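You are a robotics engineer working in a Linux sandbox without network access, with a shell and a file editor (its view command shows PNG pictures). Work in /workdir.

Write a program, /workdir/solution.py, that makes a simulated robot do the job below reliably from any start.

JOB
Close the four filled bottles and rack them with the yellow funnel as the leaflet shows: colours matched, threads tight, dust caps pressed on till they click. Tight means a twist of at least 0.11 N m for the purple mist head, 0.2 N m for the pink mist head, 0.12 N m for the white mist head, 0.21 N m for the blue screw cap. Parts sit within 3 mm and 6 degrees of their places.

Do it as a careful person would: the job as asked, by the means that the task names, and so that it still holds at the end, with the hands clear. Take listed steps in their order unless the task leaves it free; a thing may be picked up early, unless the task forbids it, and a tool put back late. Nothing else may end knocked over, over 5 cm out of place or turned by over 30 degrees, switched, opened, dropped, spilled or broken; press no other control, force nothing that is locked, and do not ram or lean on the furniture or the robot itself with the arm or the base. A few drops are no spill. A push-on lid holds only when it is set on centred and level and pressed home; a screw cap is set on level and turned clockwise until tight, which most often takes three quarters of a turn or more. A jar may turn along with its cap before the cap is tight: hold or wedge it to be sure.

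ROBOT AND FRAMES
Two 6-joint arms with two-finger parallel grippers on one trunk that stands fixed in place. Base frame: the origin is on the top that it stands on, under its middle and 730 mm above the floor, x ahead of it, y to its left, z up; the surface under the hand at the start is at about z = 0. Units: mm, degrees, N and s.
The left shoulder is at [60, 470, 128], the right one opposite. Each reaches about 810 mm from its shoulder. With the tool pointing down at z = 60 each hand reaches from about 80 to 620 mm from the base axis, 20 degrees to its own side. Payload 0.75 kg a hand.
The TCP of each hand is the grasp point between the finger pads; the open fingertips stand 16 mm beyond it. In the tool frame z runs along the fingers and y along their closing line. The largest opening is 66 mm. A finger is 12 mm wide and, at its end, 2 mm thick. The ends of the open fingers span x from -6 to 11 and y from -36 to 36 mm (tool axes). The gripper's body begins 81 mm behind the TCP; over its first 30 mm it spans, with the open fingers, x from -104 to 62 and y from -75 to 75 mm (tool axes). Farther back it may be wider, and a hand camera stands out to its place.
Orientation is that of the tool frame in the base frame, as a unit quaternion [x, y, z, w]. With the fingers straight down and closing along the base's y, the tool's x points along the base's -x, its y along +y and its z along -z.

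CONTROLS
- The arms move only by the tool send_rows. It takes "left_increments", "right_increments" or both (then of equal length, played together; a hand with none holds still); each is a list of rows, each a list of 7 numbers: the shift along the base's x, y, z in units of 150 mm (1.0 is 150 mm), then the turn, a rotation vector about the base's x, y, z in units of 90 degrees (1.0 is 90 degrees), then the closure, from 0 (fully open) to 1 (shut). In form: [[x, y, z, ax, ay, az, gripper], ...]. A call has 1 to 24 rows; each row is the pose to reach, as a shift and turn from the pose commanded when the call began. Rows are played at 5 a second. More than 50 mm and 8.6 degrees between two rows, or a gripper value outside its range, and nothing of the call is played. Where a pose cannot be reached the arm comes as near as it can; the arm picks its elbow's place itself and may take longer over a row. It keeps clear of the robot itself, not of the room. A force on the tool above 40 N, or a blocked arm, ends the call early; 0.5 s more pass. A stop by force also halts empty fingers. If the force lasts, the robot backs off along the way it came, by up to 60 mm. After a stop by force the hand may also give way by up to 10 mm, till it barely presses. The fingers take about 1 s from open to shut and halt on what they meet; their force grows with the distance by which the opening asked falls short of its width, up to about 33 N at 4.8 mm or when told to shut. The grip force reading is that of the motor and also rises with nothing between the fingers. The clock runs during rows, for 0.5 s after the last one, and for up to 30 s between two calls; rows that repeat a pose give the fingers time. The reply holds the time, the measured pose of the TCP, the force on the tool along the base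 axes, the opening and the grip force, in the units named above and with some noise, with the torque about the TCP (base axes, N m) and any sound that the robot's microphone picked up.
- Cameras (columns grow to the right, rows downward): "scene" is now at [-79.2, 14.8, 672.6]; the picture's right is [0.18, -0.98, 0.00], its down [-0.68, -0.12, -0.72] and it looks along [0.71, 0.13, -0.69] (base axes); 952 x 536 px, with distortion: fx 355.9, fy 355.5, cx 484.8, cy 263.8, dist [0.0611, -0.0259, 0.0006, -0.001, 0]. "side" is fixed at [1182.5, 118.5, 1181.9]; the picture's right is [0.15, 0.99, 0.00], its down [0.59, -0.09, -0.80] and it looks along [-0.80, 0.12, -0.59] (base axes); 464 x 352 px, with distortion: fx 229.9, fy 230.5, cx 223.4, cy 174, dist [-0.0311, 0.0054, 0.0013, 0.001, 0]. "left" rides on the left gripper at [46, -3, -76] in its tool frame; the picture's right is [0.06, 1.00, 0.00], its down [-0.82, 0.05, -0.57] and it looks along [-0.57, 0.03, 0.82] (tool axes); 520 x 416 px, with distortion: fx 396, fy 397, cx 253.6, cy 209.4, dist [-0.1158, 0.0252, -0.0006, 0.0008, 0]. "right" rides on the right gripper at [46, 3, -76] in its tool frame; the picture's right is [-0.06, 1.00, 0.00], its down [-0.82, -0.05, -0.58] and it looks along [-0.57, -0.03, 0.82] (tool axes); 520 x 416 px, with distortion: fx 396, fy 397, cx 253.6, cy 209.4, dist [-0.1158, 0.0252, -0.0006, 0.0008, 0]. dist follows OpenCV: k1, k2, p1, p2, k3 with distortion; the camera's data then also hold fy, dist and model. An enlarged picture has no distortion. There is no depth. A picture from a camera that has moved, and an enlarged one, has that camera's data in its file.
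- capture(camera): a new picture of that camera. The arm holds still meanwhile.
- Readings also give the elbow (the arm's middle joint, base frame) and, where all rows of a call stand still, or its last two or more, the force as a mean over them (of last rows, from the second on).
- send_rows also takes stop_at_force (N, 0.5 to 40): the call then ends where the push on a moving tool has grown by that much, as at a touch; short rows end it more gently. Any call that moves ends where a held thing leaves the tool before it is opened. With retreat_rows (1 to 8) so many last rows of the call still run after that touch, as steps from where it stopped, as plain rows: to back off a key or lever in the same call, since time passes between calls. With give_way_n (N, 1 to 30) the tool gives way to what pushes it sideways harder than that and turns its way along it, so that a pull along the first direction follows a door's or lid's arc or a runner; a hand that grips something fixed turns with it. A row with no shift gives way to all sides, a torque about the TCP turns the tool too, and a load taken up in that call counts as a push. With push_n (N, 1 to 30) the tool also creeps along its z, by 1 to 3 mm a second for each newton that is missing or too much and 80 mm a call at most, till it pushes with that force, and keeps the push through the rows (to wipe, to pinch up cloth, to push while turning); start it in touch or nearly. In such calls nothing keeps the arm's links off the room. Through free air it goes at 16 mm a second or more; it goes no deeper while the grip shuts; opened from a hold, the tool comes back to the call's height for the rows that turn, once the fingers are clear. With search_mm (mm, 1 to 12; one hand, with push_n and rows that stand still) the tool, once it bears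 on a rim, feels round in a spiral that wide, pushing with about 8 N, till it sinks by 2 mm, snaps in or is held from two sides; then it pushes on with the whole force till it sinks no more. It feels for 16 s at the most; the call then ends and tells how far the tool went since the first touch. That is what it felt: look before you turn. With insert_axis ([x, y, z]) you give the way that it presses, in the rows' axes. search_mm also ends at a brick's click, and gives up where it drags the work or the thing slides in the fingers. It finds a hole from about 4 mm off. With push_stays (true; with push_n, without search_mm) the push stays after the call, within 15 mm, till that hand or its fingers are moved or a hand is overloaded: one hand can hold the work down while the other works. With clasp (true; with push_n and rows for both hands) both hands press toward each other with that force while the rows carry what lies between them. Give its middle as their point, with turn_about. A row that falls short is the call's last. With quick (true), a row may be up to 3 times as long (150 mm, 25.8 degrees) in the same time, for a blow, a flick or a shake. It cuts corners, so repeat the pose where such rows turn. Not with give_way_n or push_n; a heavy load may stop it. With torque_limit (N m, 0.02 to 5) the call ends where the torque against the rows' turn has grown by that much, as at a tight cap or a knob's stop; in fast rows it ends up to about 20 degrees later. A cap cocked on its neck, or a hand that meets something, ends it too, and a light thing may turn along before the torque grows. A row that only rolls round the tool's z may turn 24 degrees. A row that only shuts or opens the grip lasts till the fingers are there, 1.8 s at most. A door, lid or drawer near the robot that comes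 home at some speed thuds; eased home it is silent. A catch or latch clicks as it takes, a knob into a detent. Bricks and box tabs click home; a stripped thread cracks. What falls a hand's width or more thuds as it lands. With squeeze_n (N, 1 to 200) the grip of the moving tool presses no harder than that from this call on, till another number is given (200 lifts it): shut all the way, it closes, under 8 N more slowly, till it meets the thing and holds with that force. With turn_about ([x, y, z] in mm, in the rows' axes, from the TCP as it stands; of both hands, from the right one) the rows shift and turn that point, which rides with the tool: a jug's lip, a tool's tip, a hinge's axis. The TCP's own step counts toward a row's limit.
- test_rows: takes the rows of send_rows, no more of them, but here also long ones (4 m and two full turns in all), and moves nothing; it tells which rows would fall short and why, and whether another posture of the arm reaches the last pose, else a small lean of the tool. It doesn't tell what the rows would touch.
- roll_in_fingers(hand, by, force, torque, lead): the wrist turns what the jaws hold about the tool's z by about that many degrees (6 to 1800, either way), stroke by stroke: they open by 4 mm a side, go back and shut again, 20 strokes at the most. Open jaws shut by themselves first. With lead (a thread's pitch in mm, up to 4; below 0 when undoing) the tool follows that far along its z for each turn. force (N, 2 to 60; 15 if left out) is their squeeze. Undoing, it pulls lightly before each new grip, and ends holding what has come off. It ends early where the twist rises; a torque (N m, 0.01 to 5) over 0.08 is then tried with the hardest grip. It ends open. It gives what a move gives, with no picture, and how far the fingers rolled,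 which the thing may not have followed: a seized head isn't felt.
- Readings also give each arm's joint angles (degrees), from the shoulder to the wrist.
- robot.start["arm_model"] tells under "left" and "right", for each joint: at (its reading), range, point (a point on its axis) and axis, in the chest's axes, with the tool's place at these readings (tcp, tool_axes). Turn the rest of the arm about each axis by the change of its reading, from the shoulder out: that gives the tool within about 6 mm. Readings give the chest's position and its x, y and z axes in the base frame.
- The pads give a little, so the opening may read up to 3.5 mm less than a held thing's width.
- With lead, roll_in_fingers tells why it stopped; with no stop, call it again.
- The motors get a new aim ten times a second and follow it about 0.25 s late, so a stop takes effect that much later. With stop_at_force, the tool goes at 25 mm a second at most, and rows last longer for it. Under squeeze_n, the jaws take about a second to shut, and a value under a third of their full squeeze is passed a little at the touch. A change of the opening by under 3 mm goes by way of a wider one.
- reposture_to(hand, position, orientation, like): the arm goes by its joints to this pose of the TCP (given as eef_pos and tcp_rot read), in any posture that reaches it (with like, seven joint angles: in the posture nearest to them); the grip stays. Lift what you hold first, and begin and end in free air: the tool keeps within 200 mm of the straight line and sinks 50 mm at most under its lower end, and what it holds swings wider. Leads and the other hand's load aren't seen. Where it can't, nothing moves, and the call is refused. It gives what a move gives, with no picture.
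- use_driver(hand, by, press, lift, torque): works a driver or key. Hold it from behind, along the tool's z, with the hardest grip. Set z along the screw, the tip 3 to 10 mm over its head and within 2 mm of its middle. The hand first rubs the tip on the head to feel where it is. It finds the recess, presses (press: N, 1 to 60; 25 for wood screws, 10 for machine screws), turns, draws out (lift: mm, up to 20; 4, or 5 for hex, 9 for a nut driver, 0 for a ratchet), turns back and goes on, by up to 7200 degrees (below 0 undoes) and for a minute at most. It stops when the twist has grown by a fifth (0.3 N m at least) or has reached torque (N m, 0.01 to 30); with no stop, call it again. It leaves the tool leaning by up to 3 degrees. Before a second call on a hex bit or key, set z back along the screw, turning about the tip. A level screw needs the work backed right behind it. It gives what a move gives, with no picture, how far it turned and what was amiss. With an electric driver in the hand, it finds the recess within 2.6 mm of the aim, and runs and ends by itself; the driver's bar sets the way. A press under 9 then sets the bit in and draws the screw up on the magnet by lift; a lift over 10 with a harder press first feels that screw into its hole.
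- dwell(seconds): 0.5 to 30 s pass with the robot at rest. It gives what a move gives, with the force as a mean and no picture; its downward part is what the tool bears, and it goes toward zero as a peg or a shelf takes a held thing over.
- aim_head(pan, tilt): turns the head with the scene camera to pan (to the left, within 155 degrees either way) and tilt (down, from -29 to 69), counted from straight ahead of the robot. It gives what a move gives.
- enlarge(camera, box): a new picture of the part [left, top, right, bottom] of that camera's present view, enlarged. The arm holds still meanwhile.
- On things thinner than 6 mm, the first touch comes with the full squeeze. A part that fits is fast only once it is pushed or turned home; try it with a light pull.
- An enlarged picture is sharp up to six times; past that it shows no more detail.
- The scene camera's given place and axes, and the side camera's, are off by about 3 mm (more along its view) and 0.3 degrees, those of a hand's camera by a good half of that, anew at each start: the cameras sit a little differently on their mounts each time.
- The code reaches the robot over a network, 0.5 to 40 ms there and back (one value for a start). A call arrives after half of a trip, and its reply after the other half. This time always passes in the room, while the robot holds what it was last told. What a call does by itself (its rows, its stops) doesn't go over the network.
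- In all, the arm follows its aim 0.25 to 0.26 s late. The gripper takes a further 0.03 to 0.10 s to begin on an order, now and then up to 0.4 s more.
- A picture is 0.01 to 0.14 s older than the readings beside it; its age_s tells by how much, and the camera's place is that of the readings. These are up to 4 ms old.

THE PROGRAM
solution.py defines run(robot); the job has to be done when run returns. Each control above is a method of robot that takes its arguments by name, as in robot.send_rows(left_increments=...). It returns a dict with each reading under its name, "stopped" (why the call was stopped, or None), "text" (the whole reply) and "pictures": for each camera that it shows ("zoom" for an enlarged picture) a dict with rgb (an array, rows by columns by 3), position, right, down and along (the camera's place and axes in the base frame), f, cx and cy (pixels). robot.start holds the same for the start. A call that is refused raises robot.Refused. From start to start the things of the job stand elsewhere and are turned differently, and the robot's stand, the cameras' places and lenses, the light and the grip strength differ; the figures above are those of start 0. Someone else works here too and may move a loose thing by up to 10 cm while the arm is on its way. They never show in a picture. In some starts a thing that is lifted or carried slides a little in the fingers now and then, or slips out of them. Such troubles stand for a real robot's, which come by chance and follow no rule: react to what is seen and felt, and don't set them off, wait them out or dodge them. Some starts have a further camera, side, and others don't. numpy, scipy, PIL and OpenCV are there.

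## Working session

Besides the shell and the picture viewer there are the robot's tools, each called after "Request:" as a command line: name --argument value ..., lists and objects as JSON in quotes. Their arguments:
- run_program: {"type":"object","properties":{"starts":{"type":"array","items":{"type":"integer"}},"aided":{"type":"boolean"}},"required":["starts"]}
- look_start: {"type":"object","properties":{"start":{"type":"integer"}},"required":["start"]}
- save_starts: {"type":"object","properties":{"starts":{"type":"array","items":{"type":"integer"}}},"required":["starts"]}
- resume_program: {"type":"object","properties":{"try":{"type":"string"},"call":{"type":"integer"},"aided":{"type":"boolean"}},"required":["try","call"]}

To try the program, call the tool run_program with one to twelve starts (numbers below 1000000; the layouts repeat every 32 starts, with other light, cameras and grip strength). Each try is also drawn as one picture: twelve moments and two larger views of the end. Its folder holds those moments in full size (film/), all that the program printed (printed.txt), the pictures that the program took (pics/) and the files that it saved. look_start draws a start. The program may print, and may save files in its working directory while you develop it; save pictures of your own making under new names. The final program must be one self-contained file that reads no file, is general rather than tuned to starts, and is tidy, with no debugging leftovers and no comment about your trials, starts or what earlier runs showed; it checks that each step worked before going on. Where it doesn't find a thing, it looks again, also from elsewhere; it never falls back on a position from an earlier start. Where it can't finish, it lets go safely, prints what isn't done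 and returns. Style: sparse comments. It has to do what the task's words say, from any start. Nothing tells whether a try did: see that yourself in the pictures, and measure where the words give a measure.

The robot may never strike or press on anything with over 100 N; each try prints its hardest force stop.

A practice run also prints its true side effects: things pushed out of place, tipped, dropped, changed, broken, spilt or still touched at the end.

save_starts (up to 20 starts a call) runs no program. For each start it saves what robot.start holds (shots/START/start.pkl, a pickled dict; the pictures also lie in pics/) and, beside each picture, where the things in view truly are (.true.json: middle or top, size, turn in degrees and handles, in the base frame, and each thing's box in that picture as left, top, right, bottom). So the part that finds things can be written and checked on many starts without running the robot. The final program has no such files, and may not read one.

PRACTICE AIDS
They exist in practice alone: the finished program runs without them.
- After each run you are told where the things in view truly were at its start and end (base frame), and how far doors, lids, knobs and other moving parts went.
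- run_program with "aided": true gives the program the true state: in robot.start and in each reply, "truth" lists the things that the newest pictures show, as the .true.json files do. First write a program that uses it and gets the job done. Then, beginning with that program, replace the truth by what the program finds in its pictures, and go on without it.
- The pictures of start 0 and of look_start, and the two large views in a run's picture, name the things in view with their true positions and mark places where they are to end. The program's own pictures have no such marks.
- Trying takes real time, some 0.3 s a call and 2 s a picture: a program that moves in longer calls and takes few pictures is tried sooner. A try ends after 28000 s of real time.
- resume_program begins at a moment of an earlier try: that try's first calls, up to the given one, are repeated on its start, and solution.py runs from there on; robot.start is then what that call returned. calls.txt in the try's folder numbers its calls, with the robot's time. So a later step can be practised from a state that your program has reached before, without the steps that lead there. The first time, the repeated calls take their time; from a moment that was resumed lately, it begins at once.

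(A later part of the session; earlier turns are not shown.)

Request:
run_program --starts '[301,303,304,305,306,307,308,310,311,314,315,319]'

```text
start 301: the program ran to its end; ended at 671 s after 499 calls; force stops 0; side effects: none; picture: runs/037_start301/film.png
truly, at the start (base frame, mm): yellow funnel middle [307.0, -285.0, 38.0], turned -90.0 degrees; purple-banded bottle middle [352.0, -30.0, 54.0], turned -73.0 degrees; pink-banded bottle middle [216.0, 89.0, 46.0], turned -18.0 degrees; white-banded bottle middle [482.0, 70.0, 47.0], turned 54.0 degrees; refill bottle middle [468.0, -214.0, 70.0], turned 73.0 degrees; purple mist head middle [405.0, -195.0, 74.0], turned -90.0 degrees; purple dust cap middle [370.0, -198.0, 19.0], turned 94.0 degrees; pink mist head middle [405.0, -250.0, 74.0], turned -90.0 degrees; pink dust cap middle [382.0, -418.0, 11.0], turned -49.0 degrees; white mist head middle [405.0, -140.0, 74.0], turned -90.0 degrees; white dust cap middle [492.0, -45.0, 11.0], turned 153.0 degrees; blue screw cap middle [307.0, 115.0, 8.0], turned -72.0 degrees; white spray button middle [213.0, -455.0, 109.0], slid to -0.0 (shut 0.0, open 5.0); pink spray button middle [282.0, -481.0, 107.0], slid to -0.0 (shut 0.0, open 5.0); purple spray button middle [339.0, -473.0, 107.0], slid to -0.0 (shut 0.0, open 5.0); white spray head middle [213.0, -455.0, 77.0], turned 70.0 degrees
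truly, at the end (base frame, mm): yellow funnel middle [216.0, -280.0, 40.0], turned 57.0 degrees; purple-banded bottle middle [214.0, -90.0, 54.0], turned -69.0 degrees; pink-banded bottle middle [214.0, -152.0, 54.0], turned -8.0 degrees; white-banded bottle middle [214.0, -218.0, 55.0], turned 84.0 degrees; refill bottle middle [213.0, -15.0, 78.0], turned 113.0 degrees; purple mist head middle [214.0, -90.0, 69.0], turned 126.0 degrees; purple dust cap middle [214.0, -90.0, 114.0], turned 101.0 degrees; pink mist head middle [214.0, -152.0, 69.0], turned 120.0 degrees; pink dust cap middle [214.0, -152.0, 114.0], turned 10.0 degrees; white mist head middle [214.0, -218.0, 71.0], turned 83.0 degrees; white dust cap middle [214.0, -218.0, 116.0], turned -178.0 degrees; blue screw cap middle [213.0, -15.0, 143.0], turned -169.0 degrees; pink spray button middle [282.0, -481.0, 107.0], slid to -0.0 (shut 0.0, open 5.0); purple spray button middle [339.0, -473.0, 107.0], slid to -0.0 (shut 0.0, open 5.0); flip lid of the solution bottle middle [444.0, -488.0, 163.0], turned to -0.0 degrees (shut 0.0, open 150.0); white spray button middle [213.0, -455.0, 109.0], slid to -0.0 (shut 0.0, open 5.0)
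truly, parts that move: white spray button slides from 0 (shut) to 5 (open) mm: -0 at the start, -0 to -0 on the way, -0 at the end; pink spray button slides from 0 (shut) to 5 (open) mm: -0 at the start, -0 to -0 on the way, -0 at the end; purple spray button slides from 0 (shut) to 5 (open) mm: -0 at the start, -0 to -0 on the way, -0 at the end; green spray button slides from 0 (shut) to 5 (open) mm: -0 at the start, -0 to -0 on the way, -0 at the end; blue spray button slides from 0 (shut) to 5 (open) mm: -0 at the start, -0 to -0 on the way, -0 at the end; flip lid of the solution bottle turns from 0 (shut) to 150 (open) degrees: -0 at the start, -0 to -0 on the way, -0 at the end; dip tube of the white head turns from -32 (shut) to 32 (open) degrees: -0.1 at the start, -0.1 to -0.1 on the way, -0.1 at the end; dip tube of the purple head turns from -32 (shut) to 32 (open) degrees: -0.1 at the start, -0.1 to -0.1 on the way, -0.1 at the end
the yellow funnel is not where it should be
All four bottles are closed and racked with the funnel.

start 303: the program ran to its end; ended at 621 s after 462 calls; force stops 0; side effects: none; picture: runs/037_start303/film.png
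truly, at the start (base frame, mm): yellow funnel middle [488.0, -45.0, 30.0], turned 24.0 degrees; purple-banded bottle middle [471.0, -213.0, 46.0], turned -56.0 degrees; pink-banded bottle middle [436.0, -299.0, 54.0], turned 113.0 degrees; white-banded bottle middle [293.0, -184.0, 55.0], turned 144.0 degrees; refill bottle middle [389.0, -5.0, 78.0], turned -7.0 degrees; purple mist head middle [405.0, -195.0, 74.0], turned -90.0 degrees; purple dust cap middle [379.0, -358.0, 19.0], turned -179.0 degrees; pink mist head middle [405.0, -250.0, 74.0], turned -90.0 degrees; pink dust cap middle [304.0, 12.0, 19.0], turned -62.0 degrees; white mist head middle [405.0, -140.0, 74.0], turned -90.0 degrees; white dust cap middle [257.0, 120.0, 11.0], turned 128.0 degrees; blue screw cap middle [515.0, 29.0, 8.0], turned -58.0 degrees; flip lid of the solution bottle middle [444.0, -489.0, 163.0], turned to -0.0 degrees (shut 0.0, open 150.0); teal cap middle [444.0, -489.0, 153.0], turned 160.0 degrees; purple spray button middle [339.0, -473.0, 107.0], slid to -0.0 (shut 0.0, open 5.0); purple spray head middle [339.0, -473.0, 75.0], turned -30.0 degrees
truly, at the end (base frame, mm): yellow funnel middle [213.0, -281.0, 40.0], turned 65.0 degrees; purple-banded bottle middle [214.0, -90.0, 54.0], turned -33.0 degrees; pink-banded bottle middle [213.0, -152.0, 54.0], turned 80.0 degrees; white-banded bottle middle [214.0, -219.0, 55.0], turned 108.0 degrees; refill bottle middle [213.0, -15.0, 78.0], turned -48.0 degrees; purple mist head middle [214.0, -90.0, 69.0], turned 121.0 degrees; purple dust cap middle [214.0, -90.0, 114.0], turned -99.0 degrees; pink mist head middle [213.0, -152.0, 69.0], turned 125.0 degrees; pink dust cap middle [213.0, -152.0, 114.0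], turned -61.0 degrees; white mist head middle [214.0, -219.0, 71.0], turned 114.0 degrees; white dust cap middle [214.0, -219.0, 116.0], turned 158.0 degrees; blue screw cap middle [213.0, -15.0, 143.0], turned -127.0 degrees; pink spray button middle [282.0, -482.0, 107.0], slid to -0.0 (shut 0.0, open 5.0); purple spray button middle [339.0, -473.0, 107.0], slid to -0.0 (shut 0.0, open 5.0); flip lid of the solution bottle middle [444.0, -489.0, 163.0], turned to -0.0 degrees (shut 0.0, open 150.0); white spray button middle [212.0, -455.0, 109.0], slid to -0.0 (shut 0.0, open 5.0)
truly, parts that move: flip lid of the solution bottle turns from 0 (shut) to 150 (open) degrees: -0 at the start, -0 to -0 on the way, -0 at the end; purple spray button slides from 0 (shut) to 5 (open) mm: -0 at the start, -0 to -0 on the way, -0 at the end; pink spray button slides from 0 (shut) to 5 (open) mm: -0 at the start, -0 to -0 on the way, -0 at the end; white spray button slides from 0 (shut) to 5 (open) mm: -0 at the start, -0 to -0 on the way, -0 at the end; green spray button slides from 0 (shut) to 5 (open) mm: -0 at the start, -0 to -0 on the way, -0 at the end; blue spray button slides from 0 (shut) to 5 (open) mm: -0 at the start, -0 to -0 on the way, -0 at the end; dip tube of the white head turns from -32 (shut) to 32 (open) degrees: -0.1 at the start, -0.1 to -0.1 on the way, -0.1 at the end; dip tube of the purple head turns from -32 (shut) to 32 (open) degrees: -0.1 at the start, -0.1 to -0.1 on the way, -0.1 at the end
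All four bottles are closed and racked with the funnel.

start 304: the program ran to its end; ended at 637 s after 475 calls; force stops 0; side effects: none; picture: runs/037_start304/film.png
truly, at the start (base frame, mm): yellow funnel middle [380.0, -446.0, 30.0], turned 57.0 degrees; purple-banded bottle middle [495.0, -215.0, 46.0], turned -89.0 degrees; pink-banded bottle middle [496.0, -160.0, 46.0], turned 108.0 degrees; white-banded bottle middle [239.0, 17.0, 47.0], turned -121.0 degrees; refill bottle middle [337.0, -15.0, 78.0], turned -109.0 degrees; purple mist head middle [405.0, -245.0, 74.0], turned -90.0 degrees; purple dust cap middle [419.0, -25.0, 19.0], turned 170.0 degrees; pink mist head middle [405.0, -300.0, 74.0], turned -90.0 degrees; pink dust cap middle [353.0, -173.0, 19.0], turned 54.0 degrees; white mist head middle [405.0, -190.0, 74.0], turned -90.0 degrees; white dust cap middle [368.0, -358.0, 19.0], turned -12.0 degrees; blue screw cap middle [260.0, 112.0, 8.0], turned -129.0 degrees; green spray button middle [330.0, 320.0, 109.0], slid to -0.0 (shut 0.0, open 5.0); green spray head middle [330.0, 320.0, 77.0], turned -120.0 degrees; blue spray button middle [220.0, 300.0, 107.0], slid to -0.0 (shut 0.0, open 5.0); blue spray head middle [220.0, 300.0, 75.0], turned 0.0 degrees
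truly, at the end (base frame, mm): yellow funnel middle [214.0, -330.0, 40.0], turned 77.0 degrees; purple-banded bottle middle [215.0, -140.0, 54.0], turned -48.0 degrees; pink-banded bottle middle [215.0, -202.0, 54.0], turned 129.0 degrees; white-banded bottle middle [214.0, -268.0, 55.0], turned -148.0 degrees; refill bottle middle [216.0, -66.0, 78.0], turned -106.0 degrees; purple mist head middle [215.0, -140.0, 69.0], turned 124.0 degrees; purple dust cap middle [215.0, -140.0, 114.0], turned -169.0 degrees; pink mist head middle [215.0, -202.0, 69.0], turned 123.0 degrees; pink dust cap middle [215.0, -202.0, 114.0], turned 76.0 degrees; white mist head middle [214.0, -268.0, 71.0], turned 102.0 degrees; white dust cap middle [214.0, -268.0, 116.0], turned -1.0 degrees; blue screw cap middle [216.0, -66.0, 143.0], turned 84.0 degrees; pink spray button middle [282.0, -532.0, 107.0], slid to -0.0 (shut 0.0, open 5.0); white spray button middle [212.0, -505.0, 109.0], slid to -0.0 (shut 0.0, open 5.0); purple spray button middle [339.0, -523.0, 107.0], slid to -0.0 (shut 0.0, open 5.0); flip lid of the solution bottle middle [444.0, -539.0, 163.0], turned to -0.0 degrees (shut 0.0, open 150.0)
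truly, parts that move: green spray button slides from 0 (shut) to 5 (open) mm: -0 at the start, -0 to -0 on the way, -0 at the end; blue spray button slides from 0 (shut) to 5 (open) mm: -0 at the start, -0 to -0 on the way, -0 at the end; pink spray button slides from 0 (shut) to 5 (open) mm: -0 at the start, -0 to -0 on the way, -0 at the end; purple spray button slides from 0 (shut) to 5 (open) mm: -0 at the start, -0 to -0 on the way, -0 at the end; white spray button slides from 0 (shut) to 5 (open) mm: -0 at the start, -0 to -0 on the way, -0 at the end; flip lid of the solution bottle turns from 0 (shut) to 150 (open) degrees: -0 at the start, -0 to -0 on the way, -0 at the end; dip tube of the white head turns from -32 (shut) to 32 (open) degrees: -0.1 at the start, -0.1 to -0.1 on the way, -0.1 at the end; dip tube of the purple head turns from -32 (shut) to 32 (open) degrees: -0.1 at the start, -0.1 to -0.1 on the way, -0.1 at the end
All four bottles are closed and racked with the funnel.

start 305: the program ran to its end; ended at 649 s after 483 calls; force stops 0; side effects: none; picture: runs/037_start305/film.png
truly, at the start (base frame, mm): yellow funnel middle [341.0, -301.0, 38.0], turned -166.0 degrees; purple-banded bottle middle [313.0, 67.0, 54.0], turned 177.0 degrees; pink-banded bottle middle [520.0, -113.0, 46.0], turned 173.0 degrees; white-banded bottle middle [242.0, 162.0, 47.0], turned 124.0 degrees; refill bottle middle [517.0, 15.0, 70.0], turned -53.0 degrees; purple mist head middle [405.0, -145.0, 74.0], turned -90.0 degrees; purple dust cap middle [520.0, -212.0, 11.0], turned -89.0 degrees; pink mist head middle [405.0, -200.0, 74.0], turned -90.0 degrees; pink dust cap middle [280.0, -212.0, 11.0], turned -75.0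 degrees; white mist head middle [405.0, -90.0, 74.0], turned -90.0 degrees; white dust cap middle [353.0, -10.0, 19.0], turned -95.0 degrees; blue screw cap middle [365.0, -244.0, 16.0], turned 178.0 degrees; purple spray button middle [339.0, -423.0, 107.0], slid to -0.0 (shut 0.0, open 5.0); pink spray button middle [282.0, -431.0, 107.0], slid to -0.0 (shut 0.0, open 5.0); purple spray head middle [339.0, -423.0, 75.0], turned -30.0 degrees; white spray button middle [213.0, -405.0, 109.0], slid to -0.0 (shut 0.0, open 5.0)
truly, at the end (base frame, mm): yellow funnel middle [217.0, -231.0, 40.0], turned -107.0 degrees; purple-banded bottle middle [216.0, -40.0, 54.0], turned 146.0 degrees; pink-banded bottle middle [217.0, -103.0, 54.0], turned -164.0 degrees; white-banded bottle middle [217.0, -169.0, 55.0], turned 171.0 degrees; refill bottle middle [216.0, 35.0, 78.0], turned -167.0 degrees; purple mist head middle [216.0, -40.0, 69.0], turned 117.0 degrees; purple dust cap middle [216.0, -40.0, 114.0], turned -48.0 degrees; pink mist head middle [217.0, -103.0, 69.0], turned 115.0 degrees; pink dust cap middle [217.0, -103.0, 114.0], turned -76.0 degrees; white mist head middle [217.0, -169.0, 71.0], turned 95.0 degrees; white dust cap middle [217.0, -169.0, 116.0], turned -84.0 degrees; blue screw cap middle [216.0, 35.0, 143.0], turned 103.0 degrees; green spray button middle [330.0, 420.0, 109.0], slid to -0.0 (shut 0.0, open 5.0); pink spray button middle [282.0, -431.0, 107.0], slid to -0.0 (shut 0.0, open 5.0); flip lid of the solution bottle middle [444.0, -438.0, 163.0], turned to -0.0 degrees (shut 0.0, open 150.0); blue spray button middle [220.0, 400.0, 107.0], slid to -0.0 (shut 0.0, open 5.0)
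truly, parts that move: purple spray button slides from 0 (shut) to 5 (open) mm: -0 at the start, -0 to -0 on the way, -0 at the end; pink spray button slides from 0 (shut) to 5 (open) mm: -0 at the start, -0 to -0 on the way, -0 at the end; white spray button slides from 0 (shut) to 5 (open) mm: -0 at the start, -0 to -0 on the way, -0 at the end; flip lid of the solution bottle turns from 0 (shut) to 150 (open) degrees: -0 at the start, -0 to -0 on the way, -0 at the end; green spray button slides from 0 (shut) to 5 (open) mm: -0 at the start, -0 to -0 on the way, -0 at the end; blue spray button slides from 0 (shut) to 5 (open) mm: -0 at the start, -0 to -0 on the way, -0 at the end; dip tube of the white head turns from -32 (shut) to 32 (open) degrees: -0.1 at the start, -0.1 to -0.1 on the way, -0.1 at the end; dip tube of the purple head turns from -32 (shut) to 32 (open) degrees: -0.1 at the start, -0.1 to -0.1 on the way, -0.1 at the end
All four bottles are closed and racked with the funnel.

start 306: the program ran to its end; ended at 728 s after 547 calls; force stops 0; side effects: none; picture: runs/037_start306/film.png
truly, at the start (base frame, mm): yellow funnel middle [329.0, -382.0, 30.0], turned -109.0 degrees; purple-banded bottle middle [482.0, 62.0, 46.0], turned 32.0 degrees; pink-banded bottle middle [256.0, 172.0, 46.0], turned -5.0 degrees; white-banded bottle middle [478.0, -275.0, 47.0], turned 130.0 degrees; refill bottle middle [490.0, -42.0, 70.0], turned 125.0 degrees; purple mist head middle [405.0, -195.0, 74.0], turned -90.0 degrees; pink mist head middle [405.0, -250.0, 74.0], turned -90.0 degrees; white mist head middle [405.0, -140.0, 74.0], turned -90.0 degrees; blue screw cap middle [281.0, -70.0, 12.0], turned -131.0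 degrees; white spray button middle [212.0, -455.0, 109.0], slid to -0.0 (shut 0.0, open 5.0); green spray button middle [330.0, 370.0, 109.0], slid to -0.0 (shut 0.0, open 5.0); pink spray button middle [282.0, -482.0, 107.0], slid to -0.0 (shut 0.0, open 5.0); white spray head middle [212.0, -455.0, 77.0], turned 70.0 degrees; green spray head middle [330.0, 370.0, 77.0], turned -120.0 degrees; purple spray button middle [339.0, -473.0, 107.0], slid to -0.0 (shut 0.0, open 5.0); pink spray head middle [282.0, -482.0, 75.0], turned -140.0 degrees
truly, at the end (base frame, mm): yellow funnel middle [213.0, -280.0, 40.0], turned -69.0 degrees; purple-banded bottle middle [215.0, -89.0, 54.0], turned -11.0 degrees; pink-banded bottle middle [214.0, -152.0, 54.0], turned -140.0 degrees; white-banded bottle middle [214.0, -218.0, 55.0], turned 175.0 degrees; refill bottle middle [214.0, -15.0, 78.0], turned 174.0 degrees; purple mist head middle [215.0, -89.0, 69.0], turned 117.0 degrees; purple dust cap middle [215.0, -89.0, 114.0], turned 98.0 degrees; pink mist head middle [214.0, -152.0, 69.0], turned 94.0 degrees; pink dust cap middle [214.0, -152.0, 114.0], turned -178.0 degrees; white mist head middle [214.0, -218.0, 71.0], turned 102.0 degrees; white dust cap middle [214.0, -218.0, 116.0], turned -130.0 degrees; blue screw cap middle [214.0, -15.0, 143.0], turned 101.0 degrees; pink spray button middle [282.0, -482.0, 107.0], slid to -0.0 (shut 0.0, open 5.0); purple spray button middle [339.0, -473.0, 107.0], slid to -0.0 (shut 0.0, open 5.0); flip lid of the solution bottle middle [444.0, -489.0, 163.0], turned to -0.0 degrees (shut 0.0, open 150.0); white spray button middle [212.0, -455.0, 109.0], slid to -0.0 (shut 0.0, open 5.0)
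truly, parts that move: white spray button slides from 0 (shut) to 5 (open) mm: -0 at the start, -0 to -0 on the way, -0 at the end; green spray button slides from 0 (shut) to 5 (open) mm: -0 at the start, -0 to -0 on the way, -0 at the end; pink spray button slides from 0 (shut) to 5 (open) mm: -0 at the start, -0 to -0 on the way, -0 at the end; purple spray button slides from 0 (shut) to 5 (open) mm: -0 at the start, -0 to -0 on the way, -0 at the end; flip lid of the solution bottle turns from 0 (shut) to 150 (open) degrees: -0 at the start, -0 to -0 on the way, -0 at the end; blue spray button slides from 0 (shut) to 5 (open) mm: -0 at the start, -0 to -0 on the way, -0 at the end; dip tube of the white head turns from -32 (shut) to 32 (open) degrees: -0.1 at the start, -0.1 to -0.1 on the way, -0.1 at the end; dip tube of the purple head turns from -32 (shut) to 32 (open) degrees: -0.1 at the start, -0.1 to -0.1 on the way, -0.1 at the end
All four bottles are closed and racked with the funnel.

start 307: the program ran to its end; ended at 768 s after 555 calls; force stops 0; side effects: none; picture: runs/037_start307/film.png
truly, at the start (base frame, mm): yellow funnel middle [306.0, -291.0, 38.0], turned -7.0 degrees; purple-banded bottle middle [410.0, -21.0, 54.0], turned -90.0 degrees; pink-banded bottle middle [506.0, -262.0, 46.0], turned -50.0 degrees; white-banded bottle middle [504.0, 63.0, 47.0], turned 110.0 degrees; refill bottle middle [503.0, -175.0, 70.0], turned -108.0 degrees; purple mist head middle [405.0, -195.0, 74.0], turned -90.0 degrees; purple dust cap middle [496.0, -371.0, 11.0], turned 79.0 degrees; pink mist head middle [405.0, -250.0, 74.0], turned -90.0 degrees; pink dust cap middle [452.0, -262.0, 10.0], turned 90.0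 degrees; white mist head middle [405.0, -140.0, 74.0], turned -90.0 degrees; white dust cap middle [409.0, -384.0, 10.0], turned 3.0 degrees; blue screw cap middle [492.0, -101.0, 8.0], turned -179.0 degrees; flip lid of the solution bottle middle [444.0, -489.0, 163.0], turned to -0.0 degrees (shut 0.0, open 150.0); teal cap middle [444.0, -489.0, 153.0], turned 160.0 degrees; purple spray button middle [339.0, -473.0, 107.0], slid to -0.0 (shut 0.0, open 5.0); green spray button middle [330.0, 370.0, 109.0], slid to -0.0 (shut 0.0, open 5.0)
truly, at the end (base frame, mm): yellow funnel middle [215.0, -280.0, 40.0], turned 3.0 degrees; purple-banded bottle middle [214.0, -90.0, 54.0], turned -72.0 degrees; pink-banded bottle middle [214.0, -152.0, 54.0], turned -52.0 degrees; white-banded bottle middle [214.0, -218.0, 55.0], turned 151.0 degrees; refill bottle middle [215.0, -16.0, 78.0], turned -74.0 degrees; purple mist head middle [214.0, -90.0, 69.0], turned 125.0 degrees; purple dust cap middle [214.0, -90.0, 114.0], turned 130.0 degrees; pink mist head middle [214.0, -152.0, 69.0], turned 129.0 degrees; pink dust cap middle [214.0, -152.0, 114.0], turned -61.0 degrees; white mist head middle [214.0, -218.0, 71.0], turned 97.0 degrees; white dust cap middle [214.0, -218.0, 116.0], turned -32.0 degrees; blue screw cap middle [215.0, -16.0, 143.0], turned 121.0 degrees; pink spray button middle [282.0, -482.0, 107.0], slid to -0.0 (shut 0.0, open 5.0); purple spray button middle [339.0, -473.0, 107.0], slid to -0.0 (shut 0.0, open 5.0); white spray button middle [212.0, -455.0, 109.0], slid to -0.0 (shut 0.0, open 5.0); flip lid of the solution bottle middle [444.0, -489.0, 163.0], turned to -0.0 degrees (shut 0.0, open 150.0)
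truly, parts that move: flip lid of the solution bottle turns from 0 (shut) to 150 (open) degrees: -0 at the start, -0 to -0 on the way, -0 at the end; purple spray button slides from 0 (shut) to 5 (open) mm: -0 at the start, -0 to -0 on the way, -0 at the end; green spray button slides from 0 (shut) to 5 (open) mm: -0 at the start, -0 to -0 on the way, -0 at the end; pink spray button slides from 0 (shut) to 5 (open) mm: -0 at the start, -0 to -0 on the way, -0 at the end; white spray button slides from 0 (shut) to 5 (open) mm: -0 at the start, -0 to -0 on the way, -0 at the end; blue spray button slides from 0 (shut) to 5 (open) mm: -0 at the start, -0 to -0 on the way, -0 at the end; dip tube of the purple head turns from -32 (shut) to 32 (open) degrees: -0.1 at the start, -0.1 to -0.1 on the way, -0.1 at the end; dip tube of the white head turns from -32 (shut) to 32 (open) degrees: -0.1 at the start, -0.1 to -0.1 on the way, -0.1 at the end
All four bottles are closed and racked with the funnel.

start 308: the program ran to its end; ended at 630 s after 467 calls; force stops 0; side effects: none; picture: runs/037_start308/film.png
truly, at the start (base frame, mm): yellow funnel middle [498.0, -164.0, 30.0], turned -30.0 degrees; purple-banded bottle middle [507.0, -278.0, 46.0], turned 173.0 degrees; pink-banded bottle middle [287.0, 187.0, 46.0], turned 107.0 degrees; white-banded bottle middle [407.0, -75.0, 55.0], turned -111.0 degrees; refill bottle middle [517.0, -46.0, 70.0], turned 13.0 degrees; purple mist head middle [405.0, -195.0, 74.0], turned -90.0 degrees; purple dust cap middle [319.0, -116.0, 19.0], turned 73.0 degrees; pink mist head middle [405.0, -250.0, 74.0], turned -90.0 degrees; pink dust cap middle [509.0, -323.0, 11.0], turned 87.0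 degrees; white mist head middle [405.0, -140.0, 74.0], turned -90.0 degrees; white dust cap middle [291.0, 44.0, 19.0], turned -27.0 degrees; blue screw cap middle [161.0, 109.0, 8.0], turned 44.0 degrees; flip lid of the solution bottle middle [444.0, -489.0, 163.0], turned to -0.0 degrees (shut 0.0, open 150.0); teal cap middle [444.0, -489.0, 153.0], turned 160.0 degrees; purple spray button middle [339.0, -473.0, 107.0], slid to -0.0 (shut 0.0, open 5.0); pink spray button middle [282.0, -482.0, 107.0], slid to -0.0 (shut 0.0, open 5.0)
truly, at the end (base frame, mm): yellow funnel middle [214.0, -280.0, 40.0], turned 21.0 degrees; purple-banded bottle middle [215.0, -90.0, 54.0], turned -155.0 degrees; pink-banded bottle middle [215.0, -152.0, 54.0], turned 160.0 degrees; white-banded bottle middle [214.0, -218.0, 55.0], turned -99.0 degrees; refill bottle middle [214.0, -15.0, 78.0], turned 77.0 degrees; purple mist head middle [215.0, -90.0, 69.0], turned 119.0 degrees; purple dust cap middle [215.0, -90.0, 114.0], turned 61.0 degrees; pink mist head middle [215.0, -152.0, 69.0], turned 124.0 degrees; pink dust cap middle [215.0, -152.0, 114.0], turned 128.0 degrees; white mist head middle [214.0, -218.0, 71.0], turned 94.0 degrees; white dust cap middle [214.0, -218.0, 116.0], turned -37.0 degrees; blue screw cap middle [214.0, -15.0, 143.0], turned -45.0 degrees; pink spray button middle [282.0, -482.0, 107.0], slid to -0.0 (shut 0.0, open 5.0); purple spray button middle [339.0, -473.0, 107.0], slid to -0.0 (shut 0.0, open 5.0); flip lid of the solution bottle middle [444.0, -489.0, 163.0], turned to -0.0 degrees (shut 0.0, open 150.0); white spray button middle [212.0, -455.0, 109.0], slid to -0.0 (shut 0.0, open 5.0)
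truly, parts that move: flip lid of the solution bottle turns from 0 (shut) to 150 (open) degrees: -0 at the start, -0 to -0 on the way, -0 at the end; purple spray button slides from 0 (shut) to 5 (open) mm: -0 at the start, -0 to -0 on the way, -0 at the end; pink spray button slides from 0 (shut) to 5 (open) mm: -0 at the start, -0 to -0 on the way, -0 at the end; blue spray button slides from 0 (shut) to 5 (open) mm: -0 at the start, -0 to -0 on the way, -0 at the end; white spray button slides from 0 (shut) to 5 (open) mm: -0 at the start, -0 to -0 on the way, -0 at the end; green spray button slides from 0 (shut) to 5 (open) mm: -0 at the start, -0 to -0 on the way, -0 at the end; dip tube of the green head turns from -32 (shut) to 32 (open) degrees: -0.1 at the start, -0.1 to -0.1 on the way, -0.1 at the end; dip tube of the white head turns from -32 (shut) to 32 (open) degrees: -0.1 at the start, -0.1 to -0.1 on the way, -0.1 at the end
All four bottles are closed and racked with the funnel.

start 310: the program ran to its end; ended at 635 s after 486 calls; force stops 0; side effects: none; picture: runs/037_start310/film.png
truly, at the start (base frame, mm): yellow funnel middle [504.0, -154.0, 30.0], turned -180.0 degrees; purple-banded bottle middle [497.0, -274.0, 46.0], turned 12.0 degrees; pink-banded bottle middle [503.0, 71.0, 46.0], turned 44.0 degrees; white-banded bottle middle [162.0, 152.0, 47.0], turned -132.0 degrees; refill bottle middle [338.0, -94.0, 78.0], turned 135.0 degrees; purple mist head middle [405.0, -195.0, 74.0], turned -90.0 degrees; purple dust cap middle [280.0, -299.0, 11.0], turned -90.0 degrees; pink mist head middle [405.0, -250.0, 74.0], turned -90.0 degrees; pink dust cap middle [320.0, -18.0, 19.0], turned 47.0 degrees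; white mist head middle [405.0, -140.0, 74.0], turned -90.0 degrees; blue screw cap middle [317.0, -372.0, 12.0], turned -134.0 degrees; green spray button middle [330.0, 370.0, 109.0], slid to -0.0 (shut 0.0, open 5.0); green spray head middle [330.0, 370.0, 77.0], turned -120.0 degrees; blue spray button middle [220.0, 350.0, 107.0], slid to -0.0 (shut 0.0, open 5.0); blue spray head middle [220.0, 350.0, 75.0], turned 0.0 degrees; white spray button middle [212.0, -455.0, 109.0], slid to -0.0 (shut 0.0, open 5.0)
truly, at the end (base frame, mm): yellow funnel middle [214.0, -280.0, 40.0], turned -150.0 degrees; purple-banded bottle middle [213.0, -90.0, 54.0], turned 50.0 degrees; pink-banded bottle middle [214.0, -152.0, 54.0], turned 116.0 degrees; white-banded bottle middle [213.0, -218.0, 55.0], turned -71.0 degrees; refill bottle middle [214.0, -16.0, 78.0], turned 135.0 degrees; purple mist head middle [213.0, -90.0, 69.0], turned 126.0 degrees; purple dust cap middle [213.0, -90.0, 114.0], turned -70.0 degrees; pink mist head middle [214.0, -152.0, 69.0], turned 122.0 degrees; pink dust cap middle [214.0, -152.0, 114.0], turned 72.0 degrees; white mist head middle [213.0, -218.0, 71.0], turned 101.0 degrees; white dust cap middle [213.0, -218.0, 116.0], turned 160.0 degrees; blue screw cap middle [214.0, -16.0, 143.0], turned -104.0 degrees; pink spray button middle [282.0, -482.0, 107.0], slid to -0.0 (shut 0.0, open 5.0); purple spray button middle [339.0, -473.0, 107.0], slid to -0.0 (shut 0.0, open 5.0); flip lid of the solution bottle middle [444.0, -489.0, 163.0], turned to -0.0 degrees (shut 0.0, open 150.0); white spray button middle [212.0, -455.0, 109.0], slid to -0.0 (shut 0.0, open 5.0)
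truly, parts that move: green spray button slides from 0 (shut) to 5 (open) mm: -0 at the start, -0 to -0 on the way, -0 at the end; blue spray button slides from 0 (shut) to 5 (open) mm: -0 at the start, -0 to -0 on the way, -0 at the end; white spray button slides from 0 (shut) to 5 (open) mm: -0 at the start, -0 to -0 on the way, -0 at the end; pink spray button slides from 0 (shut) to 5 (open) mm: -0 at the start, -0 to -0 on the way, -0 at the end; purple spray button slides from 0 (shut) to 5 (open) mm: -0 at the start, -0 to -0 on the way, -0 at the end; flip lid of the solution bottle turns from 0 (shut) to 150 (open) degrees: -0 at the start, -0 to -0 on the way, -0 at the end; dip tube of the blue head turns from -32 (shut) to 32 (open) degrees: -0.1 at the start, -0.1 to -0.1 on the way, -0.1 at the end; dip tube of the white head turns from -32 (shut) to 32 (open) degrees: -0.1 at the start, -0.1 to -0.1 on the way, -0.1 at the end
the pink dust cap is not where it should be
All four bottles are closed and racked with the funnel.

start 311: the program ran to its end; ended at 648 s after 504 calls; force stops 0; side effects: none; picture: runs/037_start311/film.png
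truly, at the start (base frame, mm): yellow funnel middle [493.0, -260.0, 30.0], turned 163.0 degrees; purple-banded bottle middle [391.0, -390.0, 46.0], turned 149.0 degrees; pink-banded bottle middle [358.0, -120.0, 54.0], turned -146.0 degrees; white-banded bottle middle [463.0, -49.0, 47.0], turned 171.0 degrees; refill bottle middle [431.0, 38.0, 78.0], turned 11.0 degrees; purple mist head middle [405.0, -195.0, 74.0], turned -90.0 degrees; purple dust cap middle [275.0, -138.0, 11.0], turned -4.0 degrees; pink mist head middle [405.0, -250.0, 74.0], turned -90.0 degrees; pink dust cap middle [497.0, -376.0, 11.0], turned -114.0 degrees; white mist head middle [405.0, -140.0, 74.0], turned -90.0 degrees; white dust cap middle [520.0, -184.0, 11.0], turned -39.0 degrees; blue screw cap middle [448.0, -153.0, 13.0], turned -80.0 degrees; green spray button middle [330.0, 370.0, 109.0], slid to -0.0 (shut 0.0, open 5.0); green spray head middle [330.0, 370.0, 77.0], turned -120.0 degrees; white spray button middle [212.0, -455.0, 109.0], slid to -0.0 (shut 0.0, open 5.0); purple spray button middle [339.0, -473.0, 107.0], slid to -0.0 (shut 0.0, open 5.0)
truly, at the end (base frame, mm): yellow funnel middle [214.0, -280.0, 40.0], turned -137.0 degrees; purple-banded bottle middle [214.0, -90.0, 54.0], turned -163.0 degrees; pink-banded bottle middle [214.0, -152.0, 54.0], turned 159.0 degrees; white-banded bottle middle [214.0, -218.0, 55.0], turned -134.0 degrees; refill bottle middle [214.0, -15.0, 78.0], turned -7.0 degrees; purple mist head middle [214.0, -90.0, 69.0], turned 126.0 degrees; purple dust cap middle [214.0, -90.0, 114.0], turned -14.0 degrees; pink mist head middle [214.0, -152.0, 69.0], turned 123.0 degrees; pink dust cap middle [214.0, -152.0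, 114.0], turned -64.0 degrees; white mist head middle [214.0, -218.0, 71.0], turned 111.0 degrees; white dust cap middle [214.0, -218.0, 116.0], turned -9.0 degrees; blue screw cap middle [214.0, -15.0, 143.0], turned -142.0 degrees; pink spray button middle [282.0, -482.0, 107.0], slid to -0.0 (shut 0.0, open 5.0); purple spray button middle [339.0, -473.0, 107.0], slid to -0.0 (shut 0.0, open 5.0); white spray button middle [212.0, -455.0, 109.0], slid to -0.0 (shut 0.0, open 5.0); flip lid of the solution bottle middle [444.0, -489.0, 163.0], turned to -0.0 degrees (shut 0.0, open 150.0)
truly, parts that move: green spray button slides from 0 (shut) to 5 (open) mm: -0 at the start, -0 to -0 on the way, -0 at the end; white spray button slides from 0 (shut) to 5 (open) mm: -0 at the start, -0 to -0 on the way, -0 at the end; purple spray button slides from 0 (shut) to 5 (open) mm: -0 at the start, -0 to -0 on the way, -0 at the end; pink spray button slides from 0 (shut) to 5 (open) mm: -0 at the start, -0 to -0 on the way, -0 at the end; flip lid of the solution bottle turns from 0 (shut) to 150 (open) degrees: -0 at the start, -0 to -0 on the way, -0 at the end; dip tube of the purple head turns from -32 (shut) to 32 (open) degrees: -0.1 at the start, -0.1 to -0.1 on the way, -0.1 at the end; blue spray button slides from 0 (shut) to 5 (open) mm: -0 at the start, -0 to -0 on the way, -0 at the end; dip tube of the white head turns from -32 (shut) to 32 (open) degrees: -0.1 at the start, -0.1 to -0.1 on the way, -0.1 at the end
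the fingers did not get round the blue screw cap
All four bottles are closed and racked with the funnel.

start 314: the program ran to its end; ended at 629 s after 483 calls; force stops 0; side effects: none; picture: runs/037_start314/film.png
truly, at the start (base frame, mm): yellow funnel middle [442.0, -452.0, 30.0], turned -96.0 degrees; purple-banded bottle middle [481.0, -203.0, 46.0], turned 164.0 degrees; pink-banded bottle middle [384.0, -140.0, 54.0], turned 131.0 degrees; white-banded bottle middle [325.0, -50.0, 55.0], turned 18.0 degrees; refill bottle middle [484.0, -77.0, 70.0], turned 133.0 degrees; purple mist head middle [405.0, -245.0, 74.0], turned -90.0 degrees; purple dust cap middle [434.0, -11.0, 19.0], turned 155.0 degrees; pink mist head middle [405.0, -300.0, 74.0], turned -90.0 degrees; pink dust cap middle [353.0, -436.0, 11.0], turned -2.0 degrees; white mist head middle [405.0, -190.0, 74.0], turned -90.0 degrees; white dust cap middle [356.0, -265.0, 19.0], turned -122.0 degrees; blue screw cap middle [280.0, -359.0, 12.0], turned 149.0 degrees; lab beaker middle [480.0, 470.0, 48.0], turned -160.0 degrees; green spray button middle [330.0, 320.0, 109.0], slid to -0.0 (shut 0.0, open 5.0); green spray head middle [330.0, 320.0, 77.0], turned -120.0 degrees; green-topped spray bottle middle [330.0, 320.0, 47.0], turned -120.0 degrees
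truly, at the end (base frame, mm): yellow funnel middle [214.0, -331.0, 40.0], turned -124.0 degrees; purple-banded bottle middle [215.0, -140.0, 54.0], turned -160.0 degrees; pink-banded bottle middle [215.0, -203.0, 54.0], turned 125.0 degrees; white-banded bottle middle [215.0, -268.0, 55.0], turned 15.0 degrees; refill bottle middle [214.0, -65.0, 78.0], turned 144.0 degrees; purple mist head middle [215.0, -140.0, 69.0], turned 122.0 degrees; purple dust cap middle [215.0, -140.0, 114.0], turned 174.0 degrees; pink mist head middle [215.0, -203.0, 69.0], turned 123.0 degrees; pink dust cap middle [215.0, -203.0, 114.0], turned 25.0 degrees; white mist head middle [215.0, -268.0, 71.0], turned 95.0 degrees; white dust cap middle [215.0, -268.0, 116.0], turned -102.0 degrees; blue screw cap middle [214.0, -65.0, 143.0], turned 44.0 degrees; pink spray button middle [282.0, -531.0, 107.0], slid to -0.0 (shut 0.0, open 5.0); white spray button middle [213.0, -505.0, 109.0], slid to -0.0 (shut 0.0, open 5.0); purple spray button middle [339.0, -523.0, 107.0], slid to -0.0 (shut 0.0, open 5.0); flip lid of the solution bottle middle [444.0, -538.0, 163.0], turned to -0.0 degrees (shut 0.0, open 150.0)
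truly, parts that move: green spray button slides from 0 (shut) to 5 (open) mm: -0 at the start, -0 to -0 on the way, -0 at the end; blue spray button slides from 0 (shut) to 5 (open) mm: -0 at the start, -0 to -0 on the way, -0 at the end; white spray button slides from 0 (shut) to 5 (open) mm: -0 at the start, -0 to -0 on the way, -0 at the end; pink spray button slides from 0 (shut) to 5 (open) mm: -0 at the start, -0 to -0 on the way, -0 at the end; purple spray button slides from 0 (shut) to 5 (open) mm: -0 at the start, -0 to -0 on the way, -0 at the end; flip lid of the solution bottle turns from 0 (shut) to 150 (open) degrees: -0 at the start, -0 to -0 on the way, -0 at the end; dip tube of the white head turns from -32 (shut) to 32 (open) degrees: -0.1 at the start, -0.1 to -0.1 on the way, -0.1 at the end; dip tube of the purple head turns from -32 (shut) to 32 (open) degrees: -0.1 at the start, -0.1 to -0.1 on the way, -0.1 at the end
All four bottles are closed and racked with the funnel.

start 315: the program ran to its end; ended at 642 s after 481 calls; force stops 0; side effects: none; picture: runs/037_start315/film.png
truly, at the start (base frame, mm): yellow funnel middle [454.0, -351.0, 30.0], turned -50.0 degrees; purple-banded bottle middle [260.0, -156.0, 44.0], turned 78.0 degrees; pink-banded bottle middle [298.0, -260.0, 54.0], turned -99.0 degrees; white-banded bottle middle [302.0, 45.0, 55.0], turned -111.0 degrees; refill bottle middle [373.0, 58.0, 78.0], turned 9.0 degrees; purple mist head middle [405.0, -195.0, 74.0], turned -90.0 degrees; purple dust cap middle [500.0, -95.0, 11.0], turned -131.0 degrees; pink mist head middle [405.0, -250.0, 74.0], turned -90.0 degrees; pink dust cap middle [387.0, -385.0, 11.0], turned -159.0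 degrees; white mist head middle [405.0, -140.0, 74.0], turned -90.0 degrees; white dust cap middle [260.0, 143.0, 11.0], turned -46.0 degrees; blue screw cap middle [316.0, -355.0, 16.0], turned 176.0 degrees; purple spray button middle [339.0, -473.0, 107.0], slid to -0.0 (shut 0.0, open 5.0); bottle rack middle [210.0, -140.0, 16.0], turned -90.0 degrees; white spray button middle [212.0, -455.0, 109.0], slid to -0.0 (shut 0.0, open 5.0); flip lid of the solution bottle middle [444.0, -489.0, 163.0], turned to -0.0 degrees (shut 0.0, open 150.0)
truly, at the end (base frame, mm): yellow funnel middle [214.0, -280.0, 40.0], turned 50.0 degrees; purple-banded bottle middle [214.0, -90.0, 54.0], turned 31.0 degrees; pink-banded bottle middle [215.0, -152.0, 54.0], turned -96.0 degrees; white-banded bottle middle [214.0, -218.0, 55.0], turned 144.0 degrees; refill bottle middle [215.0, -16.0, 78.0], turned -16.0 degrees; purple mist head middle [214.0, -90.0, 69.0], turned 120.0 degrees; purple dust cap middle [214.0, -90.0, 114.0], turned -100.0 degrees; pink mist head middle [215.0, -152.0, 69.0], turned 114.0 degrees; pink dust cap middle [215.0, -152.0, 114.0], turned -118.0 degrees; white mist head middle [214.0, -218.0, 71.0], turned 97.0 degrees; white dust cap middle [214.0, -218.0, 116.0], turned -106.0 degrees; blue screw cap middle [215.0, -16.0, 143.0], turned 134.0 degrees; pink spray button middle [282.0, -482.0, 107.0], slid to -0.0 (shut 0.0, open 5.0); purple spray button middle [339.0, -473.0, 107.0], slid to -0.0 (shut 0.0, open 5.0); flip lid of the solution bottle middle [444.0, -489.0, 163.0], turned to -0.0 degrees (shut 0.0, open 150.0); white spray button middle [212.0, -455.0, 109.0], slid to -0.0 (shut 0.0, open 5.0)
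truly, parts that move: purple spray button slides from 0 (shut) to 5 (open) mm: -0 at the start, -0 to -0 on the way, -0 at the end; white spray button slides from 0 (shut) to 5 (open) mm: -0 at the start, -0 to -0 on the way, -0 at the end; flip lid of the solution bottle turns from 0 (shut) to 150 (open) degrees: -0 at the start, -0 to -0 on the way, -0 at the end; blue spray button slides from 0 (shut) to 5 (open) mm: -0 at the start, -0 to -0 on the way, -0 at the end; pink spray button slides from 0 (shut) to 5 (open) mm: -0 at the start, -0 to -0 on the way, -0 at the end; green spray button slides from 0 (shut) to 5 (open) mm: -0 at the start, -0 to -0 on the way, -0 at the end; dip tube of the white head turns from -32 (shut) to 32 (open) degrees: -0.1 at the start, -0.1 to -0.1 on the way, -0.1 at the end; dip tube of the purple head turns from -32 (shut) to 32 (open) degrees: -0.1 at the start, -0.1 to -0.1 on the way, -0.1 at the end
All four bottles are closed and racked with the funnel.

start 319: the program ran to its end; ended at 739 s after 560 calls; force stops 0; side effects: none; picture: runs/037_start319/film.png
truly, at the start (base frame, mm): yellow funnel middle [469.0, -152.0, 30.0], turned -3.0 degrees; purple-banded bottle middle [490.0, -339.0, 46.0], turned 173.0 degrees; pink-banded bottle middle [190.0, 147.0, 46.0], turned -30.0 degrees; white-banded bottle middle [262.0, -3.0, 48.0], turned -78.0 degrees; refill bottle middle [411.0, -53.0, 78.0], turned -80.0 degrees; purple mist head middle [405.0, -195.0, 74.0], turned -90.0 degrees; purple dust cap middle [355.0, -213.0, 19.0], turned 31.0 degrees; pink mist head middle [405.0, -250.0, 74.0], turned -90.0 degrees; pink dust cap middle [426.0, -408.0, 11.0], turned -130.0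 degrees; white mist head middle [405.0, -140.0, 74.0], turned -90.0 degrees; white dust cap middle [388.0, -373.0, 10.0], turned 179.0 degrees; blue screw cap middle [507.0, -4.0, 8.0], turned -16.0 degrees; green spray button middle [330.0, 370.0, 109.0], slid to -0.0 (shut 0.0, open 5.0); green spray head middle [330.0, 370.0, 77.0], turned -120.0 degrees; flip lid of the solution bottle middle [444.0, -488.0, 163.0], turned to -0.0 degrees (shut 0.0, open 150.0); lab beaker middle [480.0, 520.0, 48.0], turned -160.0 degrees
truly, at the end (base frame, mm): yellow funnel middle [214.0, -280.0, 40.0], turned -82.0 degrees; purple-banded bottle middle [214.0, -89.0, 54.0], turned -152.0 degrees; pink-banded bottle middle [214.0, -152.0, 54.0], turned 19.0 degrees; white-banded bottle middle [213.0, -218.0, 55.0], turned -160.0 degrees; refill bottle middle [214.0, -15.0, 78.0], turned -73.0 degrees; purple mist head middle [214.0, -89.0, 69.0], turned 120.0 degrees; purple dust cap middle [214.0, -89.0, 114.0], turned 58.0 degrees; pink mist head middle [214.0, -152.0, 69.0], turned 121.0 degrees; pink dust cap middle [214.0, -152.0, 114.0], turned -80.0 degrees; white mist head middle [213.0, -218.0, 71.0], turned 104.0 degrees; white dust cap middle [213.0, -218.0, 116.0], turned -112.0 degrees; blue screw cap middle [214.0, -15.0, 143.0], turned -72.0 degrees; pink spray button middle [282.0, -481.0, 107.0], slid to -0.0 (shut 0.0, open 5.0); purple spray button middle [339.0, -473.0, 107.0], slid to -0.0 (shut 0.0, open 5.0); flip lid of the solution bottle middle [444.0, -488.0, 163.0], turned to -0.0 degrees (shut 0.0, open 150.0); white spray button middle [213.0, -455.0, 109.0], slid to -0.0 (shut 0.0, open 5.0)
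truly, parts that move: green spray button slides from 0 (shut) to 5 (open) mm: -0 at the start, -0 to -0 on the way, -0 at the end; flip lid of the solution bottle turns from 0 (shut) to 150 (open) degrees: -0 at the start, -0 to -0 on the way, -0 at the end; purple spray button slides from 0 (shut) to 5 (open) mm: -0 at the start, -0 to -0 on the way, -0 at the end; pink spray button slides from 0 (shut) to 5 (open) mm: -0 at the start, -0 to -0 on the way, -0 at the end; white spray button slides from 0 (shut) to 5 (open) mm: -0 at the start, -0 to -0 on the way, -0 at the end; blue spray button slides from 0 (shut) to 5 (open) mm: -0 at the start, -0 to -0 on the way, -0 at the end; dip tube of the purple head turns from -32 (shut) to 32 (open) degrees: -0.1 at the start, -0.1 to -0.1 on the way, -0.1 at the end; dip tube of the pink head turns from -32 (shut) to 32 (open) degrees: -0.1 at the start, -0.1 to -0.1 on the way, -0.1 at the end
All four bottles are closed and racked with the funnel.
```

```bash
cd /workdir && cmp solution.py dev/versions/v3.py && echo same && wc solution.py && ls runs | tail -15 && ls runs/037_start305
```

```text
same
  2227  14385 111460 solution.py
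036_start291
036_start294
036_start296
037_start301
037_start303
037_start304
037_start305
037_start306
037_start307
037_start308
037_start310
037_start311
037_start314
037_start315
037_start319
calls.txt
film
film.png
pics
printed.txt
solution.py
```

```bash
cd /workdir && grep -n "#" solution.py | head -80; grep -n "open(\|import \|truth\|np.save\|imwrite" solution.py
```

```text
80:# ---------------------------------------------------------------- arms
83:# Expected size of each error: joint zeros, sag, camera place and turn, shoulder place and tilt, links.
238:# ---------------------------------------------------------------- pictures and landmarks
521:# ---------------------------------------------------------------- the parts and the room they take
687:# Cross-sections of a finger along the tool's z: from x, to x, thickness.
690:# Balls that cover the gripper's body and cameras: x, y, z, radius.
752:# ---------------------------------------------------------------- moving
1005:# ---------------------------------------------------------------- looking
1136:# ---------------------------------------------------------------- finding the parts
1140:# Where a part's foot goes, how far above that it is free, the part that it sits on, and its axis there.
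1576:# ---------------------------------------------------------------- picking and placing
1579:# The fingertips reach down to 'low' on the part and 'depth' past its axis; they come 'slack' wider than it is.
1580:# A lying cap can also be taken askew, so that it turns between the fingers, or by its ends.
1581:# With a small lift, the part is drawn out from under something.
1595:# Below this opening the fingers have the funnel by its cone, where it can sit askew.
1597:# Changes of a bottle's pose in the fingers: across them, along the closing line, down, and tipped about that line
1598:# (in steps of 1.5 degrees). It swings when its foot meets a rim.
1893:# ---------------------------------------------------------------- the job
1901:# Degrees that the wrist rolls to either side and that a thread runs freely; its lead in mm a degree.
2:import collections
3:import itertools
5:import cv2
6:import numpy as np
7:from scipy.linalg import eigh
8:from scipy.sparse.csgraph import dijkstra
9:from scipy.spatial import cKDTree
10:from scipy.spatial.transform import Rotation
```

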